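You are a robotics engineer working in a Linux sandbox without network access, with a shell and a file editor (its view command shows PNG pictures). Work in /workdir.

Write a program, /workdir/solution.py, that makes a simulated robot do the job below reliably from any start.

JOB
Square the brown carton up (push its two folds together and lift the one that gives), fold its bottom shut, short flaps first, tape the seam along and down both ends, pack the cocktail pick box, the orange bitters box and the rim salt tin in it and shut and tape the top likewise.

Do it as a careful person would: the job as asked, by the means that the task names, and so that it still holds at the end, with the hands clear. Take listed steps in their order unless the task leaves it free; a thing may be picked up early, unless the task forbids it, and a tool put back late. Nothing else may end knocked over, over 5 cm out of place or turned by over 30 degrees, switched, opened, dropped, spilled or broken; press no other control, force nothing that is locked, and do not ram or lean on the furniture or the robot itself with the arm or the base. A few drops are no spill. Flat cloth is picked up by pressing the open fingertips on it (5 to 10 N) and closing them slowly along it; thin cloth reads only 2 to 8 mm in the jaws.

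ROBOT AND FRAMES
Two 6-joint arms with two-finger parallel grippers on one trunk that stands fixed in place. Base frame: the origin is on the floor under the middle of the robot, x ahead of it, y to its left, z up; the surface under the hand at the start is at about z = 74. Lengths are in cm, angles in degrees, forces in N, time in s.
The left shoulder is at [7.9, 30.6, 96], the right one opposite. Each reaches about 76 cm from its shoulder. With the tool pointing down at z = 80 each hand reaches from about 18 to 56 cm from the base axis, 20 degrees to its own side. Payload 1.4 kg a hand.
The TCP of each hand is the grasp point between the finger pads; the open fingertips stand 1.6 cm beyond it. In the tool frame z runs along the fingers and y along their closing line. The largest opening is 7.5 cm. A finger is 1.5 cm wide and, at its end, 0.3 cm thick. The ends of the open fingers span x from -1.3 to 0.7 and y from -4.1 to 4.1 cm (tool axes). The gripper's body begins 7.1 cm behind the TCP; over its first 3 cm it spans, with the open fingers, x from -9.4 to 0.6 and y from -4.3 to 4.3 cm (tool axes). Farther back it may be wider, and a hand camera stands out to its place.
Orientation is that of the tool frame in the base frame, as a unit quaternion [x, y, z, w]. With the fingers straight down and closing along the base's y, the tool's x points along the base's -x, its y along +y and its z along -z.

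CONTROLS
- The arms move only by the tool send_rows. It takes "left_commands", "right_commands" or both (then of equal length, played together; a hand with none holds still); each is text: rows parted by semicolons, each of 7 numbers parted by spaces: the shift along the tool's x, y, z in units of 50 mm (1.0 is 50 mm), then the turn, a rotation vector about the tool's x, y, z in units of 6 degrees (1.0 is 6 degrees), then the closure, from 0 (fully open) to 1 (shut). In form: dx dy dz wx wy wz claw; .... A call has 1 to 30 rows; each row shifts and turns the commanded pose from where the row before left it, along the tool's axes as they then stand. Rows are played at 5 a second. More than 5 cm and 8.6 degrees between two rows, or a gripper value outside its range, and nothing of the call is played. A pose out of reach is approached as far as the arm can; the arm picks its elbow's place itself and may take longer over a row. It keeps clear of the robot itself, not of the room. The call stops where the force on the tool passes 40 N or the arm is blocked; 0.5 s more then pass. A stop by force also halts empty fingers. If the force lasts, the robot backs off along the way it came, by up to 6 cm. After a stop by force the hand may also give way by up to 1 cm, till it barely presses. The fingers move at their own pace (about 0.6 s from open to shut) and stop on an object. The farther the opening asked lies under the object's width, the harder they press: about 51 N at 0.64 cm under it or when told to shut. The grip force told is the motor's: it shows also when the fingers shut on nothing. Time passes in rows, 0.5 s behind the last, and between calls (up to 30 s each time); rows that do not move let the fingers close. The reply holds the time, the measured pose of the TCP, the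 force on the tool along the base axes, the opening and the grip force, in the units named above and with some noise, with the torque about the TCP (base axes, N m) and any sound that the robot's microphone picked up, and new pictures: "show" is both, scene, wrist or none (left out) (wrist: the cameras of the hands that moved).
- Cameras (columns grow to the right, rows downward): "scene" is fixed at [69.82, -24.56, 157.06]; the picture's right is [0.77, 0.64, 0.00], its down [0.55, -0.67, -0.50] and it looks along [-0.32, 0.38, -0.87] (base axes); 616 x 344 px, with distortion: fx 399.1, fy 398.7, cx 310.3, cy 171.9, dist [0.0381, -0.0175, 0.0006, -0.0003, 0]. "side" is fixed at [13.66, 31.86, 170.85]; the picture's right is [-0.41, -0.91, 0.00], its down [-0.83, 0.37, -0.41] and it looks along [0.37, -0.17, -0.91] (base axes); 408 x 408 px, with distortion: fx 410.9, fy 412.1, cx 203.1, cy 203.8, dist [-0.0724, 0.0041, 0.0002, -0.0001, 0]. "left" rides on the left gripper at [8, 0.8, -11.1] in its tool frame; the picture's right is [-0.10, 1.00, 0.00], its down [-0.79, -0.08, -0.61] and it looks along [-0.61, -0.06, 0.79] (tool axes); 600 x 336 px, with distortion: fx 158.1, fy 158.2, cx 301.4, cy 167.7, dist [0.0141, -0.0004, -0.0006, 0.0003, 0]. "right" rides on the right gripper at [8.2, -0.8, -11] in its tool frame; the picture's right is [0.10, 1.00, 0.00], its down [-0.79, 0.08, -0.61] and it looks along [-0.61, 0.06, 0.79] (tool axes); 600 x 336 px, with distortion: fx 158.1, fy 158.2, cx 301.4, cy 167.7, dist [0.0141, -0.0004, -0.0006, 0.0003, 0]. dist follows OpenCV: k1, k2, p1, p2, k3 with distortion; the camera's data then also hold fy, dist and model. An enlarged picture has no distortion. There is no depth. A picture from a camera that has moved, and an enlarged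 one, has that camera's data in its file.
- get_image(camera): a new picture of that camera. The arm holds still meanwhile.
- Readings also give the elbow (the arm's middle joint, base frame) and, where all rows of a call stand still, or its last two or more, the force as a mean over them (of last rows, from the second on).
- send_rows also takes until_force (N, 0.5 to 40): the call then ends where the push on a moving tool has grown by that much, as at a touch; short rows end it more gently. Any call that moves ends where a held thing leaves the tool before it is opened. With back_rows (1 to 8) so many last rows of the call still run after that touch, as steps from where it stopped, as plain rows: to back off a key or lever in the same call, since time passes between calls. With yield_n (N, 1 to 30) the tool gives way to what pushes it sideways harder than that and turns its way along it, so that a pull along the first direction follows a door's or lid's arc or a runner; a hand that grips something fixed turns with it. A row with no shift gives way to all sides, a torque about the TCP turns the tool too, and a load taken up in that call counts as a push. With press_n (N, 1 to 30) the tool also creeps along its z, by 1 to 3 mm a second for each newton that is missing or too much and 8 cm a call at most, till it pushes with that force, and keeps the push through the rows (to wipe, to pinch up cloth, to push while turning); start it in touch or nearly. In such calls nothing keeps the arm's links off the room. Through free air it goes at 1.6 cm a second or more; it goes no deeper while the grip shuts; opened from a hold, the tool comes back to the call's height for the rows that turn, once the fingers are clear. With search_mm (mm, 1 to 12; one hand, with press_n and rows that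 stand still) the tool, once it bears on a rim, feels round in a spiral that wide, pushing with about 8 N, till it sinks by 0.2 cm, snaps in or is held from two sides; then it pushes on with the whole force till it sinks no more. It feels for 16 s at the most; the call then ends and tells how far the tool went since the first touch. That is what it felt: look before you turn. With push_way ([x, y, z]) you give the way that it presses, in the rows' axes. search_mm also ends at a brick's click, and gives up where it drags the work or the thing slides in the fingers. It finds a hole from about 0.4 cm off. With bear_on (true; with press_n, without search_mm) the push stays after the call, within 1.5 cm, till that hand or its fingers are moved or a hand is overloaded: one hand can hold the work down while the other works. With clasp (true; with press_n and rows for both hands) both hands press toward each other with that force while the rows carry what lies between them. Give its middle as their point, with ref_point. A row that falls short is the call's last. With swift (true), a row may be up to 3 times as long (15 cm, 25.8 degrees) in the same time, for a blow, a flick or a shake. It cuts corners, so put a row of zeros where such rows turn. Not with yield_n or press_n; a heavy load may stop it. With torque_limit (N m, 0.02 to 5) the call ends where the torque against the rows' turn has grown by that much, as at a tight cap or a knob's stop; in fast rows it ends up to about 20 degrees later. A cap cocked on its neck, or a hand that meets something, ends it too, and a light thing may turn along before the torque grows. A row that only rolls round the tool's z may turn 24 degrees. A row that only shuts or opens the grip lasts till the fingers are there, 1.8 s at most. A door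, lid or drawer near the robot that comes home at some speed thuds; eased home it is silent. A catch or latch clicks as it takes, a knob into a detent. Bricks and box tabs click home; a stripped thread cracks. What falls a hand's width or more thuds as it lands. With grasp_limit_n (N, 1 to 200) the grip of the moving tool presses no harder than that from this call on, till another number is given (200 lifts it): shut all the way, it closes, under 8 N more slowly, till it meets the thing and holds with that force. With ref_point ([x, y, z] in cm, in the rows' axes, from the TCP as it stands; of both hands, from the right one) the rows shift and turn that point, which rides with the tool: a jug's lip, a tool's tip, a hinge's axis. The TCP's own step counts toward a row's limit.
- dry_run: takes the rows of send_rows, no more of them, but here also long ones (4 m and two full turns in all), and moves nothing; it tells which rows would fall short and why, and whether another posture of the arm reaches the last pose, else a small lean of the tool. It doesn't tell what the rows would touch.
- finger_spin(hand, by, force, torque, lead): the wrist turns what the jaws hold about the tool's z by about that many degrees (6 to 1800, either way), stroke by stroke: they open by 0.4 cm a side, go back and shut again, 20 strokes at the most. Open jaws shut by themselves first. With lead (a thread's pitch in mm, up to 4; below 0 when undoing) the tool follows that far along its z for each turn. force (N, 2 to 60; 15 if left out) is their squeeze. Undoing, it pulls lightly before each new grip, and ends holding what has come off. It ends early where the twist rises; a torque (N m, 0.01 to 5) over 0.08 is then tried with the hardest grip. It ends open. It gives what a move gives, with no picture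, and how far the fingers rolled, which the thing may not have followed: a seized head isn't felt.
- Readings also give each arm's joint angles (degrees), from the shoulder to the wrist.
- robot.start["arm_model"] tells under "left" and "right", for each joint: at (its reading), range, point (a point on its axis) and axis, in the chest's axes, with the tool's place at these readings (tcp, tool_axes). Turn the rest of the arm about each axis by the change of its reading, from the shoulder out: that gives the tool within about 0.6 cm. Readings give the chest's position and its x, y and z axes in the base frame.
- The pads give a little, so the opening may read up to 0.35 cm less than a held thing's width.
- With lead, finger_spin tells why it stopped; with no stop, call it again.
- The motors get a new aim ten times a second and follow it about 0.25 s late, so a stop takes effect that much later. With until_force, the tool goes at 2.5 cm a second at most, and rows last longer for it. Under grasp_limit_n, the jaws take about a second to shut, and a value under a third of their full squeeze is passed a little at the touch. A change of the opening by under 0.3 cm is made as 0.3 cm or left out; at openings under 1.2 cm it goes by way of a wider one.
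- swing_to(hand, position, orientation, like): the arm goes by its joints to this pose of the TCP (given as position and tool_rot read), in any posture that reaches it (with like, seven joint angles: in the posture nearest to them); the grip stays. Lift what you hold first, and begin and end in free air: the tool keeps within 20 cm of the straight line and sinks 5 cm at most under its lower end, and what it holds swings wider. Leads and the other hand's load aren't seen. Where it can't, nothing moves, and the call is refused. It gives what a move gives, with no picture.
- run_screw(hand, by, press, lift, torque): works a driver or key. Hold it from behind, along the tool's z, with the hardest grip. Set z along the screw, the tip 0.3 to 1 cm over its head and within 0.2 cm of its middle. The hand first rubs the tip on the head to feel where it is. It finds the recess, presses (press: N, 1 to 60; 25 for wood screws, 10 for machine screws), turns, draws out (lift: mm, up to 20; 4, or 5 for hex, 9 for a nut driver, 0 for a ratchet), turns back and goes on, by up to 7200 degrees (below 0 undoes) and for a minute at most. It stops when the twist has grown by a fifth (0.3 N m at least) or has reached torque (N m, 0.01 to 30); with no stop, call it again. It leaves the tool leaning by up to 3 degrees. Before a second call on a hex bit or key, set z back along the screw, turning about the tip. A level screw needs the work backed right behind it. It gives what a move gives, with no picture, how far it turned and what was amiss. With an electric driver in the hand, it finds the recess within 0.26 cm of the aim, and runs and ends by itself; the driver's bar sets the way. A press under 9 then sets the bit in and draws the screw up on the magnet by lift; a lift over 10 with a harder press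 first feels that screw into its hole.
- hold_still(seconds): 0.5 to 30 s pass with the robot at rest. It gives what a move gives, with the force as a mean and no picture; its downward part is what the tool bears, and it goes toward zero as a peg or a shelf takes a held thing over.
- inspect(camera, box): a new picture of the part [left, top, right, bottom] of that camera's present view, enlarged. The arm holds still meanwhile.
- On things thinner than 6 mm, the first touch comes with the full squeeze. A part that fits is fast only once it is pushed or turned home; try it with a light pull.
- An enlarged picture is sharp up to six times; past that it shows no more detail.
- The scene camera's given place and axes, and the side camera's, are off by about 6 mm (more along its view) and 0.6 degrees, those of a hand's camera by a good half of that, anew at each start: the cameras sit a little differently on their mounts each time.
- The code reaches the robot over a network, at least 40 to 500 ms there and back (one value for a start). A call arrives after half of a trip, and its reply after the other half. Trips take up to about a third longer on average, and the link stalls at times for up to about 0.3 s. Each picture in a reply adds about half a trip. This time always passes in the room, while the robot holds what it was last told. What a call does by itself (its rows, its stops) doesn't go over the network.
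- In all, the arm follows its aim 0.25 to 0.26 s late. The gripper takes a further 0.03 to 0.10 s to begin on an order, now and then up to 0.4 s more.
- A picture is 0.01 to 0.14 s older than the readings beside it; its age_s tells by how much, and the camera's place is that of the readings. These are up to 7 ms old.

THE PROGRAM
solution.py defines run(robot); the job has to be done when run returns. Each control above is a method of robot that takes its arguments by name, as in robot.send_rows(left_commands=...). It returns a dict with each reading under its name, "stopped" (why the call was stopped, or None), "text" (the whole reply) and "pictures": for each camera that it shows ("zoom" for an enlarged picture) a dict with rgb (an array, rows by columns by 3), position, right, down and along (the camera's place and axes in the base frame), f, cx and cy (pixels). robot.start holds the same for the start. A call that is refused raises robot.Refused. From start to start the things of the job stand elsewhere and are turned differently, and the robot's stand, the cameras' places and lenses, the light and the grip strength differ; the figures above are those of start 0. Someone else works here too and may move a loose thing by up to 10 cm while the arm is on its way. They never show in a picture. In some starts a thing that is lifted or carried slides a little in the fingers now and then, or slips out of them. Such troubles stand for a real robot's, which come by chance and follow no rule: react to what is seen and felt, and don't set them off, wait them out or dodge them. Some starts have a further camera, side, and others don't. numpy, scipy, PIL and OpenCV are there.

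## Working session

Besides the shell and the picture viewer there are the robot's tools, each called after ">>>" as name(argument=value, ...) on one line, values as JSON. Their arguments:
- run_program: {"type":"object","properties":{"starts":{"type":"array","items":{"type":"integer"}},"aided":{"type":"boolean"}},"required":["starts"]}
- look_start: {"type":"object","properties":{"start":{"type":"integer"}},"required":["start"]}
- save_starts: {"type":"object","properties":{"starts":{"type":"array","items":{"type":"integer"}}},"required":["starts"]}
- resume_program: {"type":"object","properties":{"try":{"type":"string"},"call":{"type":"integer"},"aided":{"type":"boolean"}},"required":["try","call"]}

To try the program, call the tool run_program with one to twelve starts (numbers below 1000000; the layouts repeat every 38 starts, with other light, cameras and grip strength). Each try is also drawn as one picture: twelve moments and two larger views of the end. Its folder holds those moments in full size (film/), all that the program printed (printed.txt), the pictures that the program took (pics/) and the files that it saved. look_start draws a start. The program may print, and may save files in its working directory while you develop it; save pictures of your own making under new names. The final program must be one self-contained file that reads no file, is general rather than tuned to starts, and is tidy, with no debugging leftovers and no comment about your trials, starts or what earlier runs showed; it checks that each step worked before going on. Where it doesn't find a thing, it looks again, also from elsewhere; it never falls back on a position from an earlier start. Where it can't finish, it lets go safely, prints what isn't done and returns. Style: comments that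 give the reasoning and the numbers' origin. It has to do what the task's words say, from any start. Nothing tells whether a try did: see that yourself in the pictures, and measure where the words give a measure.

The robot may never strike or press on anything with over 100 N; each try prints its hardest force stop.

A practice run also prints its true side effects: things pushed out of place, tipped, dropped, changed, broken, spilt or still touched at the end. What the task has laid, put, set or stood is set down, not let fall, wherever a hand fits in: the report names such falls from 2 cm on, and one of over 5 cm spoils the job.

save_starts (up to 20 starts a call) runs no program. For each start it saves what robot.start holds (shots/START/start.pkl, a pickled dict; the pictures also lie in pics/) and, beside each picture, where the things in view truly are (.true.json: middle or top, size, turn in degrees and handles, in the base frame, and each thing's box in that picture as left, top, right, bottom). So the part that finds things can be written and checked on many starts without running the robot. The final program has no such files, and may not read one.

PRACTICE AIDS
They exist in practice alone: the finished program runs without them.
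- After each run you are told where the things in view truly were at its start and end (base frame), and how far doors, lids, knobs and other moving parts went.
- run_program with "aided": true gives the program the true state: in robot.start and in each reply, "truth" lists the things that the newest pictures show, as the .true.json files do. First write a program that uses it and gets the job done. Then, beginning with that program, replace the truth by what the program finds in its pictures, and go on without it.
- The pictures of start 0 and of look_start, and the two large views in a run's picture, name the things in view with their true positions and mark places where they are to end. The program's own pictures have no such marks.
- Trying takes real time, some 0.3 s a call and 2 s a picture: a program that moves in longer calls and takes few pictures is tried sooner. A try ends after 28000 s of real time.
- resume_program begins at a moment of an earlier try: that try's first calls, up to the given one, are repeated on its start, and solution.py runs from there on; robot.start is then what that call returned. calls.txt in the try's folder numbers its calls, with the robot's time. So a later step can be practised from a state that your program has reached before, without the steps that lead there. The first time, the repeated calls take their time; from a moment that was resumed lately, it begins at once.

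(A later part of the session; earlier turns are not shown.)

```bash
cd /workdir; mkdir -p dev view; cat > dev/common.py <<'E'
import json,pickle,glob,numpy as np,cv2
def truth(n):
    T={}
    for f in sorted(glob.glob(f'/workdir/shots/{n}/pics/*.true.json')):
        for t in json.load(open(f))['things']: T[t['name']]=t
    return T
def start(n): return pickle.load(open(f'/workdir/shots/{n}/start.pkl','rb'))
def save(name,rgb): cv2.imwrite('/workdir/view/'+name,np.ascontiguousarray(rgb[...,::-1]) if rgb.ndim==3 else rgb)
def grid(ims,cols):
    h=max(i.shape[0] for i in ims);w=max(i.shape[1] for i in ims)
    rows=(len(ims)+cols-1)//cols
    G=np.zeros((rows*h,cols*w,3),np.uint8)
    for k,i in enumerate(ims):
        if i.ndim==2:i=np.dstack([i]*3)
        G[k//cols*h:k//cols*h+i.shape[0],k%cols*w:k%cols*w+i.shape[1]]=i
    return G
E
cd dev; python3 -c "
from common import *
for n in range(40):
    T=truth(n);s=start(n)
    def f(k):
        t=T.get(k)
        return '-' if t is None else '%s %s %s'%(t.get('centre',t.get('top')),t.get('size'),t.get('yaw'))
    print(n,'C',f('brown carton'),'IN',f('brown carton inside'),'G',f('red tape gun'),'GB',f('gift board'))
for n in range(40):
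    T=truth(n);s=start(n)
    print(n,s['left_position'],s['right_position'],s['chest position'],s['chest axes'][0],{c:(list(map(float,p['position'])),p['rgb'].shape[:2],p['f']) for c,p in s['pictures'].items() if c in('scene','side')}, s['pictures']['left']['f'],s['pictures']['left']['rgb'].shape)
print(set(k for n in range(40) for k in truth(n)))
for a in range(0,36,12):
  ims=[]
  for n in range(a,a+12):
    im=start(n)['pictures']['scene']['rgb'].copy();cv2.putText(im,str(n),(5,25),0,1,(255,255,0),2);ims.append(im)
  save('scenes%d.png'%a,grid(ims,3))
"
```

```text
0 C [41.3, 12.3, 74.2] [21.0, 10.1, 0.4] -105.0 IN [37.0, 13.5, 81.8] [19.8, 13.8] -105.0 G [45.7, -29.5, 77.8] [30.7, 12.5, 5.8] -17.0 GB [40.8, 45.2, 74.4] [16.0, 28.0, 0.9] -141.0
1 C [35.2, 8.2, 74.2] [21.0, 10.1, 0.4] -91.0 IN [30.8, 8.3, 81.8] [19.8, 13.8] -91.0 G - GB -
2 C [37.1, 4.4, 74.2] [21.0, 10.1, 0.4] -74.0 IN [32.8, 3.2, 81.8] [19.8, 13.8] -74.0 G - GB [53.8, 39.8, 74.4] [16.0, 28.0, 0.9] 143.0
3 C - IN [32.2, -12.7, 81.8] [19.8, 13.8] -139.0 G [8.6, -52.9, 77.8] [30.7, 12.5, 5.8] -30.0 GB [58.2, -1.1, 74.4] [16.0, 28.0, 0.9] -112.0
4 C [36.4, 1.4, 74.2] [21.0, 10.1, 0.4] -86.0 IN [32.0, 1.0, 81.8] [19.8, 13.8] -86.0 G - GB -
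5 C [35.7, 10.9, 74.2] [21.0, 10.1, 0.4] -84.0 IN [31.3, 10.4, 81.8] [19.8, 13.8] -84.0 G - GB [44.8, 38.2, 74.4] [16.0, 28.0, 0.9] -115.0
6 C [32.6, 0.3, 74.2] [21.0, 10.1, 0.4] -90.0 IN [28.1, 0.4, 81.8] [19.8, 13.8] -90.0 G - GB [31.4, 28.5, 74.4] [16.0, 28.0, 0.9] 42.0
7 C [41.3, 7.4, 74.2] [21.0, 10.1, 0.4] -50.0 IN [37.8, 4.5, 81.8] [19.8, 13.8] -50.0 G [43.4, -33.6, 77.8] [30.7, 12.5, 5.8] 2.0 GB [38.6, 35.6, 74.4] [16.0, 28.0, 0.9] 94.0
8 C [42.3, 2.7, 74.2] [21.0, 10.1, 0.4] -69.0 IN [38.2, 1.1, 81.8] [19.8, 13.8] -69.0 G [40.8, -34.2, 77.8] [30.7, 12.5, 5.8] 4.0 GB [49.5, 42.3, 74.4] [16.0, 28.0, 0.9] 60.0
9 C [26.5, -16.3, 74.2] [21.0, 10.1, 0.4] -139.0 IN [23.6, -13.0, 81.8] [19.8, 13.8] -139.0 G - GB [48.9, -1.6, 74.4] [16.0, 28.0, 0.9] 33.0
10 C [36.7, 6.2, 74.2] [21.0, 10.1, 0.4] -87.0 IN [32.3, 6.0, 81.8] [19.8, 13.8] -87.0 G [42.2, -27.9, 77.8] [30.7, 12.5, 5.8] -1.0 GB [44.5, 31.9, 74.4] [16.0, 28.0, 0.9] 76.0
11 C [34.8, 1.3, 74.2] [21.0, 10.1, 0.4] -76.0 IN [30.5, 0.2, 81.8] [19.8, 13.8] -76.0 G - GB [33.8, 34.0, 74.4] [16.0, 28.0, 0.9] 176.0
12 C [32.1, 25.4, 74.2] [21.0, 10.1, 0.4] -44.0 IN [28.9, 22.2, 81.8] [19.8, 13.8] -44.0 G - GB [14.0, 52.5, 74.4] [16.0, 28.0, 0.9] 42.0
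13 C [34.8, -2.7, 74.2] [21.0, 10.1, 0.4] -90.0 IN [30.3, -2.7, 81.8] [19.8, 13.8] -90.0 G [37.4, -43.9, 77.8] [30.7, 12.5, 5.8] 0.0 GB [40.8, 26.2, 74.4] [16.0, 28.0, 0.9] -94.0
14 C [47.6, 17.7, 74.2] [21.0, 10.1, 0.4] -76.0 IN [43.2, 16.7, 81.8] [19.8, 13.8] -76.0 G - GB [53.4, 39.5, 74.4] [16.0, 28.0, 0.9] 87.0
15 C [30.5, 7.5, 74.2] [21.0, 10.1, 0.4] -79.0 IN [26.1, 6.7, 81.8] [19.8, 13.8] -79.0 G - GB [42.0, 39.5, 74.4] [16.0, 28.0, 0.9] -3.0
16 C [31.0, 29.6, 74.2] [21.0, 10.1, 0.4] -60.0 IN [27.1, 27.4, 81.8] [19.8, 13.8] -60.0 G - GB [8.1, 54.2, 74.4] [16.0, 28.0, 0.9] -136.0
17 C [27.7, 2.5, 74.2] [21.0, 10.1, 0.4] -70.0 IN [23.5, 0.9, 81.8] [19.8, 13.8] -70.0 G - GB -
18 C [34.7, 1.6, 74.2] [21.0, 10.1, 0.4] -78.0 IN [30.3, 0.7, 81.8] [19.8, 13.8] -78.0 G - GB [36.7, 31.1, 74.4] [16.0, 28.0, 0.9] 12.0
19 C [45.0, 10.5, 74.2] [21.0, 10.1, 0.4] -66.0 IN [40.9, 8.7, 81.8] [19.8, 13.8] -66.0 G - GB [51.5, 47.1, 74.4] [16.0, 28.0, 0.9] -18.0
20 C [34.7, 7.5, 74.2] [21.0, 10.1, 0.4] -96.0 IN [30.2, 8.0, 81.8] [19.8, 13.8] -96.0 G - GB [37.8, 37.7, 74.4] [16.0, 28.0, 0.9] 148.0
21 C [34.8, 12.3, 74.2] [21.0, 10.1, 0.4] -90.0 IN [30.3, 12.3, 81.8] [19.8, 13.8] -90.0 G [37.3, -28.9, 77.8] [30.7, 12.5, 5.8] 0.0 GB [43.4, 39.9, 74.4] [16.0, 28.0, 0.9] -80.0
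22 C - IN [43.9, 10.0, 81.8] [19.8, 13.8] -99.0 G - GB [64.7, 38.8, 74.4] [16.0, 28.0, 0.9] 140.0
23 C [41.0, 9.5, 74.2] [21.0, 10.1, 0.4] -85.0 IN [36.6, 9.2, 81.8] [19.8, 13.8] -85.0 G - GB [43.4, 42.6, 74.4] [16.0, 28.0, 0.9] 176.0
24 C [41.7, 10.4, 74.2] [21.0, 10.1, 0.4] -72.0 IN [37.5, 9.0, 81.8] [19.8, 13.8] -72.0 G - GB -
25 C [41.5, 9.4, 74.2] [21.0, 10.1, 0.4] -56.0 IN [37.8, 6.9, 81.8] [19.8, 13.8] -56.0 G - GB [57.7, 36.9, 74.4] [16.0, 28.0, 0.9] 117.0
26 C [29.8, 12.3, 74.2] [21.0, 10.1, 0.4] -90.0 IN [25.3, 12.3, 81.8] [19.8, 13.8] -90.0 G [32.3, -28.9, 77.8] [30.7, 12.5, 5.8] 0.0 GB [27.7, 47.2, 74.4] [16.0, 28.0, 0.9] 37.0
27 C - IN [46.3, 10.6, 81.8] [19.8, 13.8] -122.0 G [46.3, -27.9, 77.8] [30.7, 12.5, 5.8] 2.0 GB -
28 C - IN [36.2, -23.5, 81.8] [19.8, 13.8] -144.0 G [18.5, -56.7, 77.8] [30.7, 12.5, 5.8] -37.0 GB -
29 C [31.3, 6.4, 74.2] [21.0, 10.1, 0.4] -94.0 IN [26.9, 6.7, 81.8] [19.8, 13.8] -94.0 G [39.1, -35.5, 77.8] [30.7, 12.5, 5.8] 16.0 GB [49.2, 35.6, 74.4] [16.0, 28.0, 0.9] -144.0
30 C - IN [40.4, 9.8, 81.8] [19.8, 13.8] -93.0 G - GB [51.4, 39.1, 74.4] [16.0, 28.0, 0.9] -137.0
31 C [34.4, 3.1, 74.2] [21.0, 10.1, 0.4] -83.0 IN [29.9, 2.6, 81.8] [19.8, 13.8] -83.0 G - GB [33.1, 32.2, 74.4] [16.0, 28.0, 0.9] 20.0
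32 C [36.8, -3.7, 74.2] [21.0, 10.1, 0.4] -87.0 IN [32.3, -3.9, 81.8] [19.8, 13.8] -87.0 G [37.0, -38.6, 77.8] [30.7, 12.5, 5.8] -3.0 GB [38.7, 22.3, 74.4] [16.0, 28.0, 0.9] -72.0
33 C [39.8, 17.3, 74.2] [21.0, 10.1, 0.4] -90.0 IN [35.3, 17.3, 81.8] [19.8, 13.8] -90.0 G - GB [47.3, 40.8, 74.4] [16.0, 28.0, 0.9] 95.0
34 C [46.2, 13.0, 74.2] [21.0, 10.1, 0.4] -80.0 IN [41.8, 12.3, 81.8] [19.8, 13.8] -80.0 G - GB [45.9, 47.5, 74.4] [16.0, 28.0, 0.9] -76.0
35 C [26.2, -18.0, 74.2] [21.0, 10.1, 0.4] -125.0 IN [22.5, -15.4, 81.8] [19.8, 13.8] -125.0 G [-5.2, -48.4, 77.8] [30.7, 12.5, 5.8] -49.0 GB [44.8, 3.0, 74.4] [16.0, 28.0, 0.9] 16.0
36 C [40.5, 10.0, 74.2] [21.0, 10.1, 0.4] -93.0 IN [36.0, 10.2, 81.8] [19.8, 13.8] -93.0 G - GB -
37 C [40.3, 11.5, 74.2] [21.0, 10.1, 0.4] -85.0 IN [35.8, 11.1, 81.8] [19.8, 13.8] -85.0 G [43.5, -30.8, 77.8] [30.7, 12.5, 5.8] -15.0 GB [54.0, 41.2, 74.4] [16.0, 28.0, 0.9] -30.0
38 C [41.3, 12.3, 74.2] [21.0, 10.1, 0.4] -105.0 IN [37.0, 13.5, 81.8] [19.8, 13.8] -105.0 G - GB [40.8, 45.2, 74.4] [16.0, 28.0, 0.9] -141.0
39 C [35.2, 8.2, 74.2] [21.0, 10.1, 0.4] -91.0 IN [30.8, 8.3, 81.8] [19.8, 13.8] -91.0 G [39.9, -32.6, 77.8] [30.7, 12.5, 5.8] 6.0 GB [42.5, 41.1, 74.4] [16.0, 28.0, 0.9] -11.0
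0 [32.34, 39.34, 95.28] [27.25, 1.28, 95.39] [-0.01, 0.0, 96.01] [1.0, -0.0004, 0.0] {'scene': ([69.82, -24.56, 157.06], (344, 616), 399.1), 'side': ([13.66, 31.86, 170.85], (408, 408), 410.9)} 158.1 (336, 600, 3)
1 [23.48, 36.36, 100.55] [27.01, 3.73, 95.45] [0.01, 0.01, 96.0] [1.0, -0.0004, 0.0] {'scene': ([58.84, -52.56, 146.67], (344, 616), 386.1), 'side': ([0.14, 44.39, 208.18], (408, 408), 503.5)} 158.1 (336, 600, 3)
2 [28.7, 33.27, 99.85] [27.3, 0.13, 98.18] [-0.01, 0.0, 96.0] [1.0, -0.0004, 0.0] {'scene': ([17.61, -46.63, 152.52], (344, 616), 356.5), 'side': ([60.52, 8.43, 214.18], (408, 408), 495.2)} 158.1 (336, 600, 3)
3 [32.18, 8.78, 95.33] [30.82, -24.69, 99.36] [0.0, 0.0, 96.0] [1.0, 0.0, 0.0] {'scene': ([3.8, -109.61, 165.11], (344, 616), 458.4), 'side': ([27.93, -4.32, 181.34], (408, 408), 336.9)} 158.1 (336, 600, 3)
4 [30.11, 25.17, 101.31] [27.29, -2.84, 95.28] [0.0, -0.0, 95.99] [1.0, -0.0004, 0.0] {'scene': ([34.73, -60.34, 154.2], (344, 616), 452.6), 'side': ([48.51, 8.04, 184.87], (408, 408), 325.1)} 158.1 (336, 600, 3)
5 [27.4, 36.9, 96.35] [27.17, 3.55, 96.44] [-0.0, -0.01, 95.99] [1.0, -0.0004, 0.0] {'scene': ([59.19, -78.97, 160.28], (344, 616), 458.4), 'side': ([28.46, 19.54, 174.19], (408, 408), 355.5)} 158.1 (336, 600, 3)
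6 [29.62, 26.02, 95.26] [27.33, -1.72, 95.34] [0.0, 0.0, 96.02] [1.0, -0.0004, 0.0] {'scene': ([59.52, -57.24, 138.65], (344, 616), 418.8), 'side': ([5.3, 10.97, 170.21], (408, 408), 423.5)} 158.1 (336, 600, 3)
7 [32.77, 31.47, 98.19] [27.35, -1.98, 95.41] [0.03, 0.01, 96.0] [1.0, -0.0004, 0.0] {'scene': ([38.44, -42.21, 162.39], (344, 616), 458.4), 'side': ([78.02, 14.71, 174.34], (408, 408), 388.1)} 158.1 (336, 600, 3)
8 [28.21, 27.74, 98.71] [27.28, -0.53, 95.47] [0.0, -0.01, 96.0] [1.0, -0.0004, 0.0] {'scene': ([87.35, 46.47, 162.42], (344, 616), 366.8), 'side': ([19.67, 31.21, 174.95], (408, 408), 410.9)} 158.1 (336, 600, 3)
9 [26.92, 4.34, 95.43] [29.93, -25.72, 95.38] [-0.0, 0.0, 96.0] [1.0, 0.0, 0.0] {'scene': ([81.76, -31.46, 155.31], (344, 616), 376.6), 'side': ([20.07, 15.27, 169.13], (408, 408), 434.0)} 158.1 (336, 600, 3)
10 [29.46, 36.48, 99.27] [27.26, -0.07, 95.35] [-0.0, 0.0, 96.0] [1.0, -0.0004, 0.0] {'scene': ([87.2, 22.18, 159.29], (344, 616), 381.6), 'side': ([10.47, 27.23, 208.31], (408, 408), 503.5)} 158.1 (336, 600, 3)
11 [30.41, 29.92, 95.27] [27.27, 0.31, 95.35] [-0.0, 0.01, 96.01] [1.0, -0.0004, 0.0] {'scene': ([35.36, -64.68, 138.27], (344, 616), 411.0), 'side': ([70.68, 3.34, 173.7], (408, 408), 357.6)} 158.1 (336, 600, 3)
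12 [8.42, 55.71, 99.66] [27.2, 3.35, 95.32] [0.01, 0.01, 96.0] [1.0, 0.0, 0.0] {'scene': ([70.58, -23.6, 139.11], (344, 616), 414.7), 'side': ([20.22, 23.7, 176.7], (408, 408), 357.2)} 158.1 (336, 600, 3)
13 [37.18, 23.12, 95.32] [39.98, -30.15, 95.38] [0.01, 0.0, 96.0] [1.0, 0.0, 0.0] {'scene': ([-29.11, -72.54, 220.38], (344, 616), 458.4), 'side': ([0.01, -13.36, 207.29], (408, 408), 503.5)} 158.1 (336, 600, 3)
14 [28.51, 41.26, 95.27] [27.31, 2.62, 95.36] [0.0, 0.0, 95.99] [1.0, -0.0004, 0.0] {'scene': ([37.99, -30.08, 157.16], (344, 616), 422.0), 'side': ([25.65, 34.14, 204.89], (408, 408), 503.5)} 158.1 (336, 600, 3)
15 [28.83, 31.97, 95.37] [27.29, 2.73, 95.42] [0.0, 0.0, 96.01] [1.0, -0.0004, 0.0] {'scene': ([40.2, -51.81, 159.26], (344, 616), 428.6), 'side': ([60.28, 8.62, 183.82], (408, 408), 362.4)} 158.1 (336, 600, 3)
16 [14.35, 55.76, 99.25] [30.77, -30.12, 99.41] [0.01, 0.01, 96.01] [1.0, 0.0, 0.0] {'scene': ([67.69, -21.19, 173.57], (344, 616), 458.4), 'side': ([-12.74, 6.27, 222.58], (408, 408), 404.6)} 158.1 (336, 600, 3)
17 [34.06, 26.35, 100.61] [27.1, -3.15, 95.43] [0.0, 0.03, 96.01] [1.0, -0.0004, 0.0] {'scene': ([54.01, -81.13, 165.27], (344, 616), 458.4), 'side': ([12.03, 6.18, 172.18], (408, 408), 395.2)} 158.1 (336, 600, 3)
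18 [28.59, 27.34, 100.07] [27.31, 1.13, 95.39] [-0.01, -0.0, 95.99] [1.0, -0.0004, 0.0] {'scene': ([67.11, -53.66, 136.91], (344, 616), 423.6), 'side': ([2.5, 8.27, 206.61], (408, 408), 503.5)} 158.1 (336, 600, 3)
19 [35.84, 36.78, 95.3] [27.39, 1.84, 95.33] [0.0, 0.0, 96.0] [1.0, -0.0004, 0.0] {'scene': ([49.35, -54.64, 155.26], (344, 616), 433.7), 'side': ([87.95, -5.61, 215.5], (408, 408), 503.5)} 158.1 (336, 600, 3)
20 [24.82, 37.54, 101.24] [26.93, 4.59, 95.39] [0.01, -0.0, 96.01] [1.0, -0.0004, 0.0] {'scene': ([72.18, -44.49, 143.23], (344, 616), 371.6), 'side': ([-5.68, 33.72, 203.57], (408, 408), 503.5)} 158.1 (336, 600, 3)
21 [15.99, 53.98, 99.24] [27.34, 1.16, 95.32] [-0.0, 0.0, 96.02] [1.0, -0.0004, 0.0] {'scene': ([82.14, -24.1, 154.54], (344, 616), 392.6), 'side': ([2.25, 26.81, 174.66], (408, 408), 390.1)} 158.1 (336, 600, 3)
22 [29.51, 26.32, 99.06] [27.4, -0.25, 95.42] [0.01, 0.01, 96.01] [1.0, -0.0004, 0.0] {'scene': ([44.76, -34.7, 164.02], (344, 616), 381.9), 'side': ([2.68, 26.28, 204.8], (408, 408), 503.5)} 158.1 (336, 600, 3)
23 [30.85, 32.21, 95.27] [27.16, 2.72, 95.34] [-0.01, -0.01, 95.98] [1.0, -0.0004, 0.0] {'scene': ([62.5, -37.71, 156.52], (344, 616), 432.9), 'side': ([20.84, 37.87, 174.23], (408, 408), 395.8)} 158.1 (336, 600, 3)
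24 [16.9, 54.01, 94.99] [27.28, 2.55, 95.33] [-0.01, 0.01, 96.0] [1.0, -0.0004, 0.0] {'scene': ([50.16, -52.22, 149.71], (344, 616), 458.4), 'side': ([20.12, 21.72, 177.83], (408, 408), 389.0)} 158.1 (336, 600, 3)
25 [31.22, 31.97, 95.28] [27.26, 0.49, 95.37] [0.0, -0.01, 95.99] [1.0, -0.0004, 0.0] {'scene': ([30.02, -63.2, 138.0], (344, 616), 440.5), 'side': ([12.03, 17.3, 212.64], (408, 408), 503.5)} 158.1 (336, 600, 3)
26 [33.87, 40.52, 95.34] [27.31, 0.71, 95.34] [0.01, -0.01, 96.01] [1.0, -0.0004, 0.0] {'scene': ([67.55, -28.87, 157.7], (344, 616), 375.1), 'side': ([-2.01, 41.11, 212.67], (408, 408), 503.5)} 158.1 (336, 600, 3)
27 [17.77, 53.18, 98.26] [27.25, 2.87, 95.45] [0.0, 0.01, 96.0] [1.0, -0.0004, 0.0] {'scene': ([20.86, -42.51, 155.5], (344, 616), 411.8), 'side': ([28.04, 26.08, 179.96], (408, 408), 433.9)} 158.1 (336, 600, 3)
28 [27.16, -0.79, 95.32] [32.32, -37.55, 100.74] [0.0, 0.0, 95.98] [1.0, 0.0, 0.0] {'scene': ([-10.86, -78.18, 135.89], (344, 616), 444.1), 'side': ([30.03, -3.88, 174.94], (408, 408), 379.0)} 158.1 (336, 600, 3)
29 [25.18, 33.35, 99.34] [27.25, 1.47, 95.38] [-0.02, -0.01, 95.99] [1.0, -0.0004, 0.0] {'scene': ([80.99, -28.07, 158.02], (344, 616), 416.8), 'side': ([7.94, 13.19, 177.2], (408, 408), 392.0)} 158.1 (336, 600, 3)
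30 [27.47, 28.46, 99.34] [27.28, 1.26, 95.36] [0.01, -0.0, 96.0] [1.0, -0.0004, 0.0] {'scene': ([31.24, -80.14, 174.59], (344, 616), 458.4), 'side': ([66.36, -2.37, 181.25], (408, 408), 341.8)} 158.1 (336, 600, 3)
31 [29.11, 30.37, 99.98] [27.28, 1.03, 95.33] [0.0, 0.01, 95.98] [1.0, -0.0004, 0.0] {'scene': ([69.97, -40.06, 160.08], (344, 616), 377.9), 'side': ([6.48, 7.87, 178.47], (408, 408), 432.5)} 158.1 (336, 600, 3)
32 [31.62, 23.88, 95.28] [39.91, -29.88, 95.36] [-0.01, -0.02, 96.0] [1.0, 0.0, 0.0] {'scene': ([83.96, -29.78, 155.23], (344, 616), 333.9), 'side': ([24.27, -9.2, 172.49], (408, 408), 359.9)} 158.1 (336, 600, 3)
33 [29.55, 39.43, 99.81] [26.99, 4.86, 95.36] [-0.0, 0.01, 96.0] [1.0, -0.0004, 0.0] {'scene': ([77.13, -33.91, 148.64], (344, 616), 393.9), 'side': ([25.84, 21.04, 176.25], (408, 408), 382.8)} 158.1 (336, 600, 3)
34 [28.9, 43.29, 95.29] [27.19, 3.45, 95.34] [-0.0, 0.0, 96.0] [1.0, -0.0004, 0.0] {'scene': ([53.75, -36.13, 157.32], (344, 616), 426.5), 'side': ([22.14, 10.14, 209.7], (408, 408), 503.5)} 158.1 (336, 600, 3)
35 [27.16, 3.84, 95.29] [32.41, -30.62, 95.26] [-0.01, -0.0, 96.03] [1.0, 0.0, 0.0] {'scene': ([1.32, -2.11, 147.84], (344, 616), 246.6), 'side': ([18.68, 16.84, 204.9], (408, 408), 503.5)} 158.1 (336, 600, 3)
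36 [29.28, 32.35, 100.59] [27.21, 2.71, 95.37] [0.01, 0.01, 96.0] [1.0, -0.0004, 0.0] {'scene': ([27.03, -76.33, 182.52], (344, 616), 458.4), 'side': ([5.38, 35.73, 212.44], (408, 408), 503.5)} 158.1 (336, 600, 3)
37 [27.82, 39.55, 99.49] [27.31, -0.02, 95.34] [-0.01, 0.01, 96.0] [1.0, -0.0004, 0.0] {'scene': ([-56.5, -82.22, 170.87], (344, 616), 458.4), 'side': ([15.3, 17.3, 175.1], (408, 408), 402.4)} 158.1 (336, 600, 3)
38 [15.81, 53.85, 95.21] [27.38, 1.24, 95.33] [-0.01, -0.01, 96.01] [1.0, -0.0004, 0.0] {'scene': ([43.81, -39.8, 151.4], (344, 616), 408.9), 'side': ([12.52, 23.53, 171.58], (408, 408), 410.2)} 158.1 (336, 600, 3)
39 [23.76, 36.18, 95.33] [27.16, 3.2, 95.43] [0.02, 0.01, 96.01] [1.0, -0.0004, 0.0] {'scene': ([84.27, -14.22, 163.61], (344, 616), 424.0), 'side': ([6.21, 29.34, 175.55], (408, 408), 405.8)} 158.1 (336, 600, 3)
{'brown carton right wall', 'brown carton left top flap', 'cocktail pick box', 'brown carton back bottom flap', 'brown carton left bottom flap', 'brown carton inside', 'brown carton front top flap', 'tape gun board', 'brown carton right bottom flap', 'brown carton left wall', 'brown carton back top flap', 'orange bitters box', 'brown carton front bottom flap', 'brown carton back wall', 'brown carton', 'red tape gun', 'carton leaflet', 'brown carton right top flap', 'rim salt tin', 'gift board'}
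```

View /workdir/view/scenes0.png

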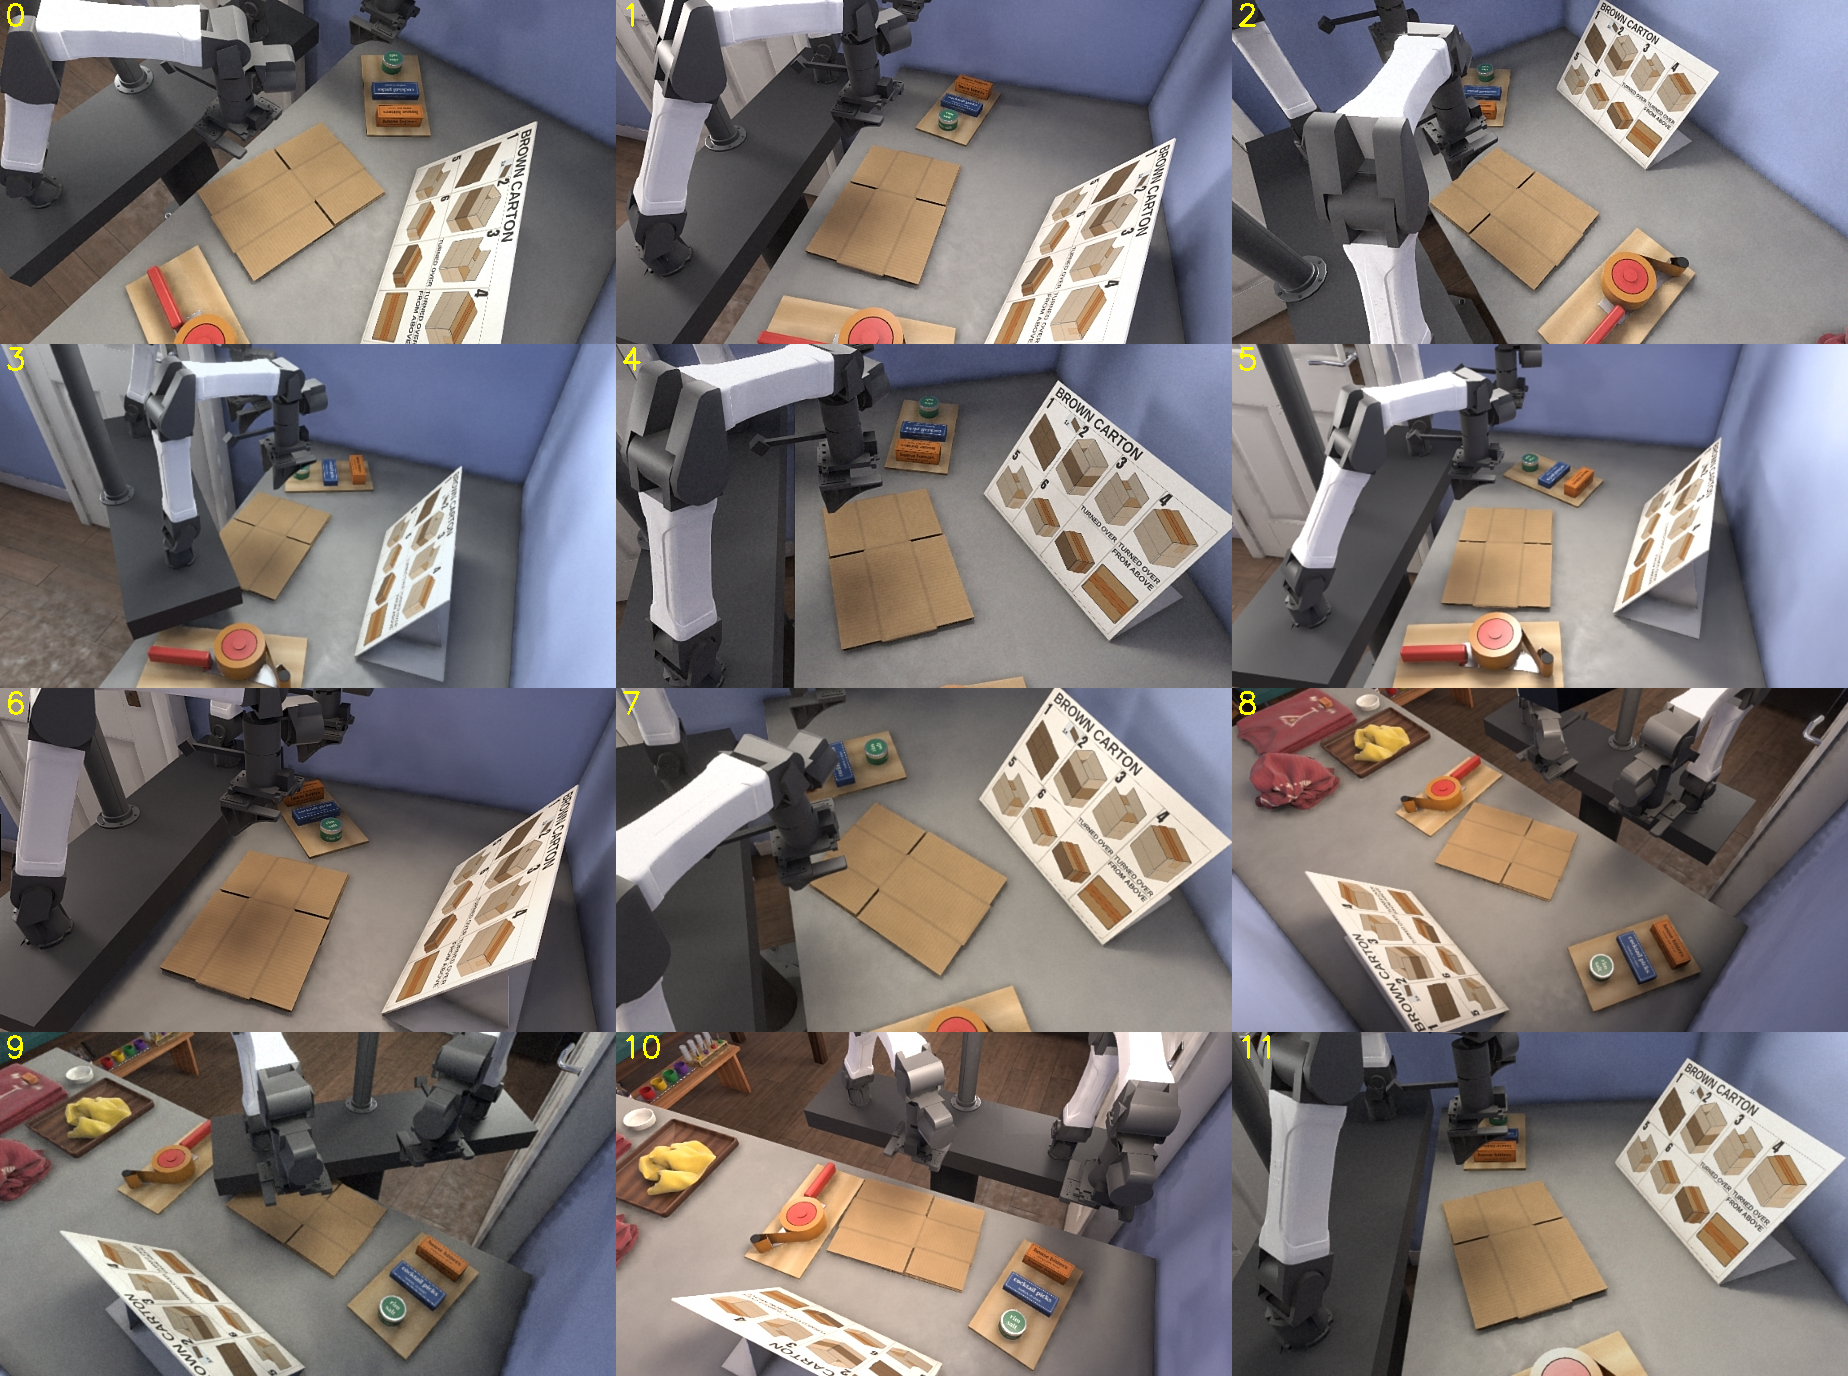

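View /workdir/view/scenes12.png

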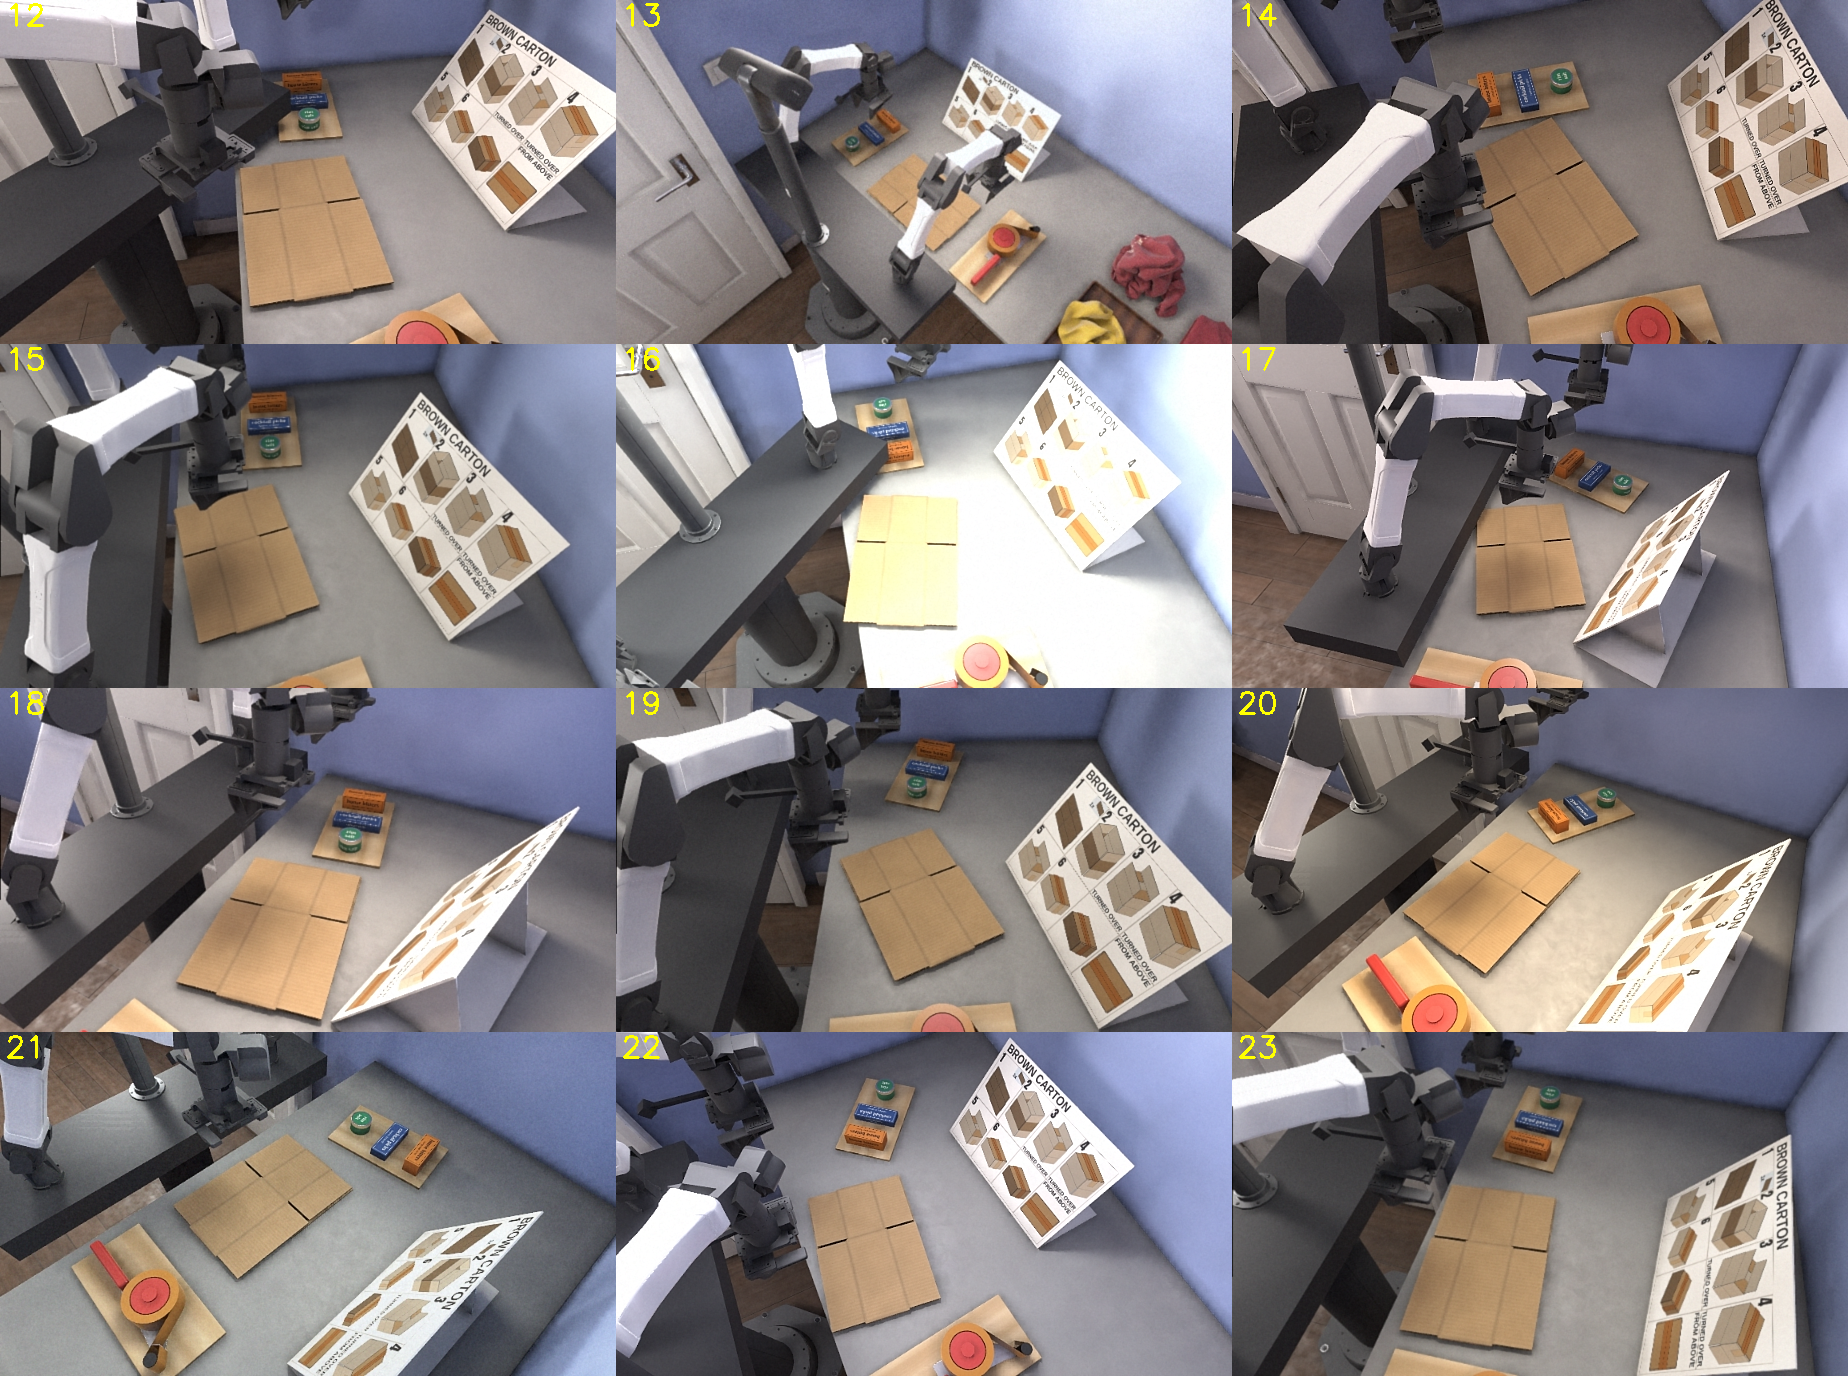

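View /workdir/view/scenes24.png

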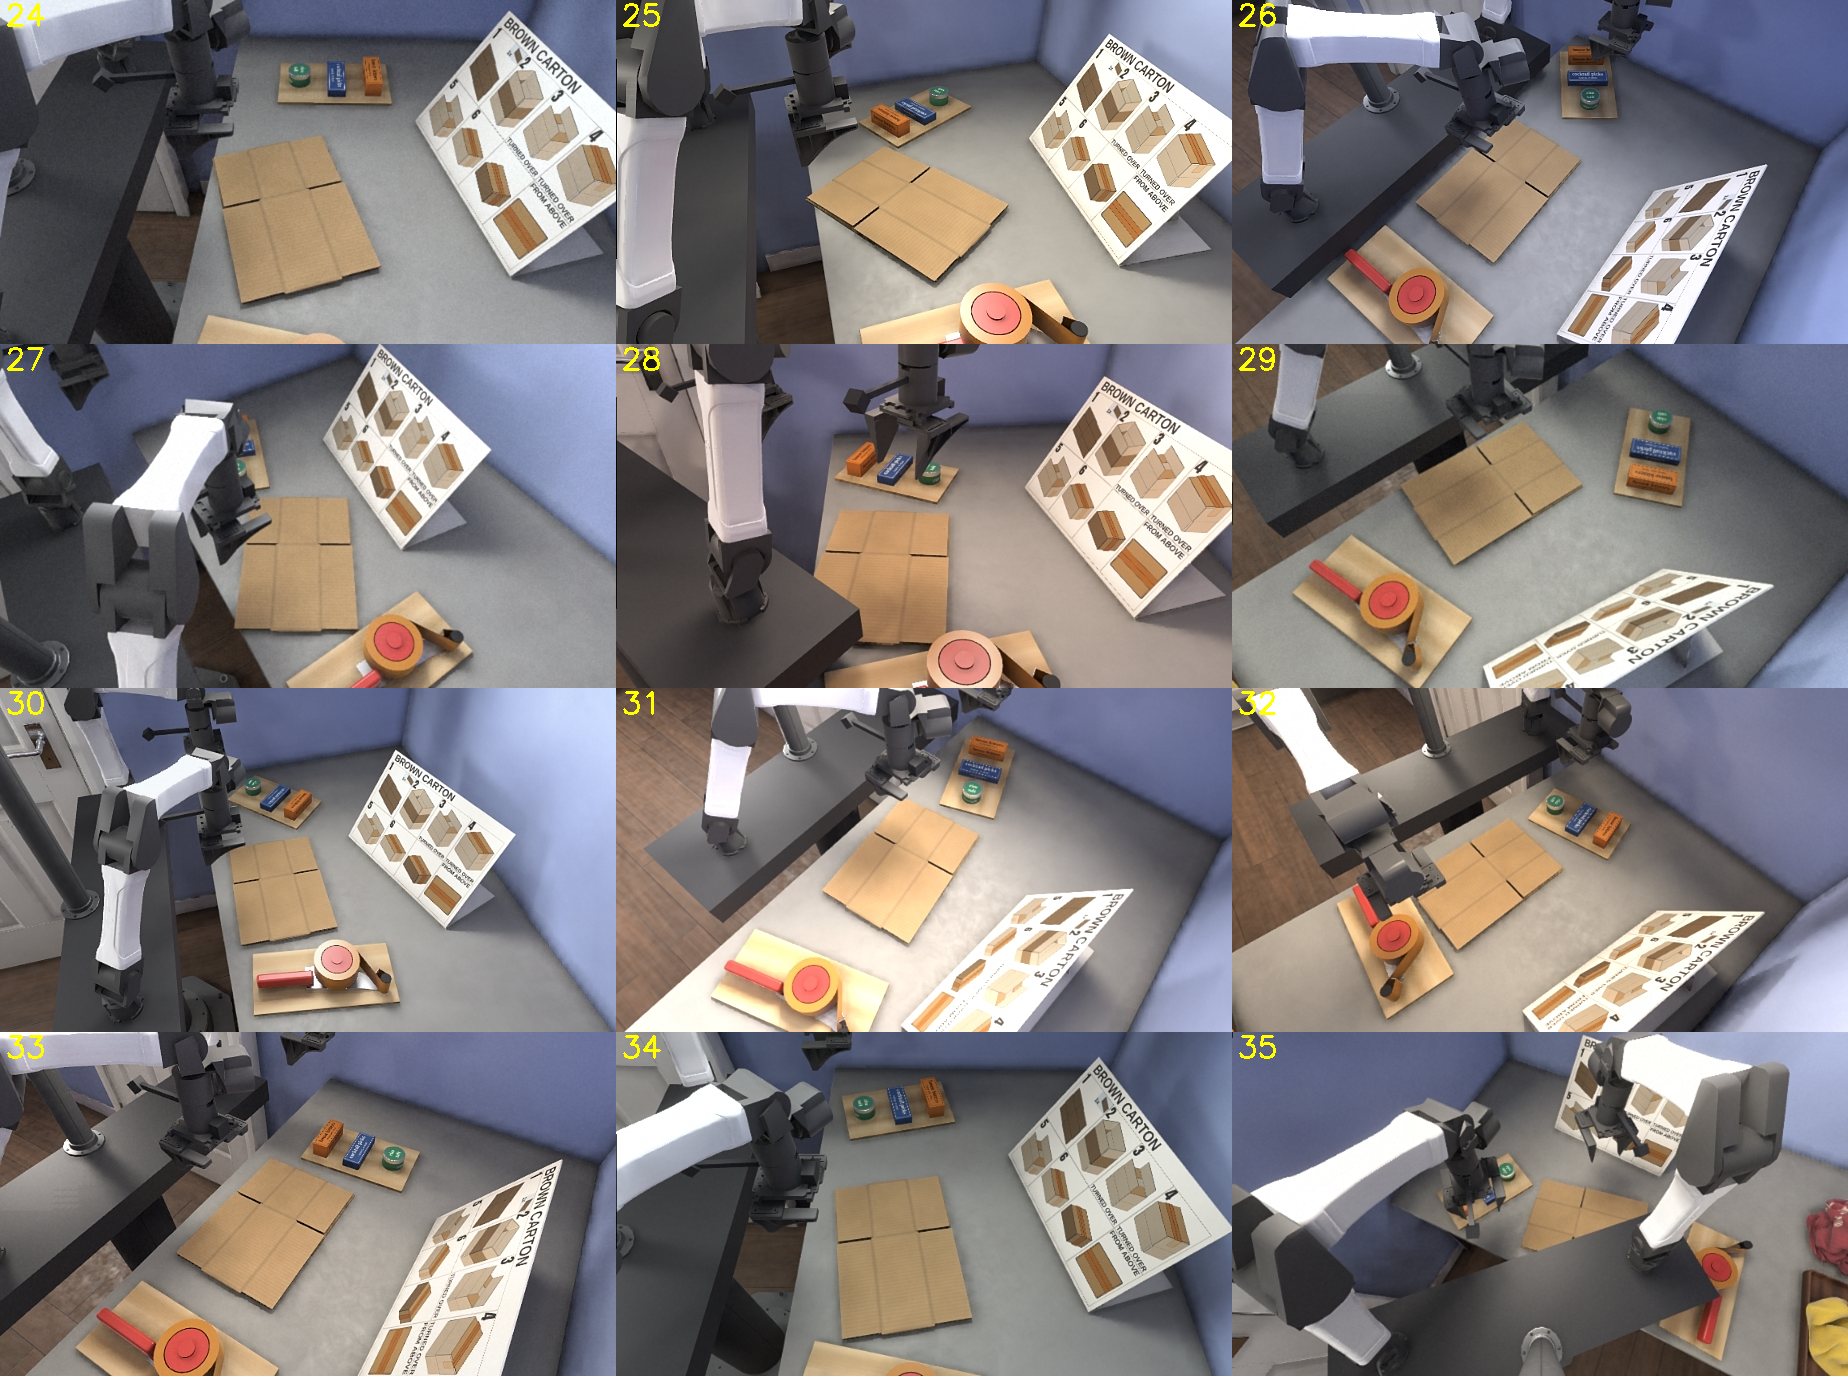

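```bash
cd /workdir; cat > solution.py <<'E'
import numpy as np, cv2
def proj(p,P):
    d=np.array(P)-p['position']; z=d@p['along']
    return p['cx']+p['f']*(d@p['right'])/z, p['cy']+p['f']*(d@p['down'])/z
def run(robot):
    s=robot.start
    print([a for a in dir(robot) if not a.startswith('_')])
    for t in s['truth']: print(t)
    sc=s['pictures']['scene']
    if sc['position'][0]<50:
        boxes=[[360,30,616,300],[400,60,500,160],[470,100,616,240],[370,110,470,210],[430,170,540,280],[190,60,300,180],[200,270,380,320],[190,130,340,180]]
    else:
        boxes=[[60,200,240,344],[120,290,190,344],[170,40,280,130],[320,70,460,170]]
    for b in boxes:
        r=robot.inspect(camera='scene',box=b)
        print(r['text'], {k:(v if k!='rgb' else v.shape) for k,v in r['pictures']['zoom'].items()})
    print(robot.dry_run(right_commands='0 0 -2 0 0 0 0; 0 0 0 0 10 0 0; -10 0 0 0 0 0 0'))
    r=robot.send_rows(right_commands='0 0 -1 0 0 0 0;0 0 -1 0 0 0 0;0 -1 0 0 0 0 0;0 -1 0 0 0 0 1')
    print({k:v for k,v in r.items() if k!='truth'}, len(r.get('truth',[])))
E
```

```text
(no output)
```

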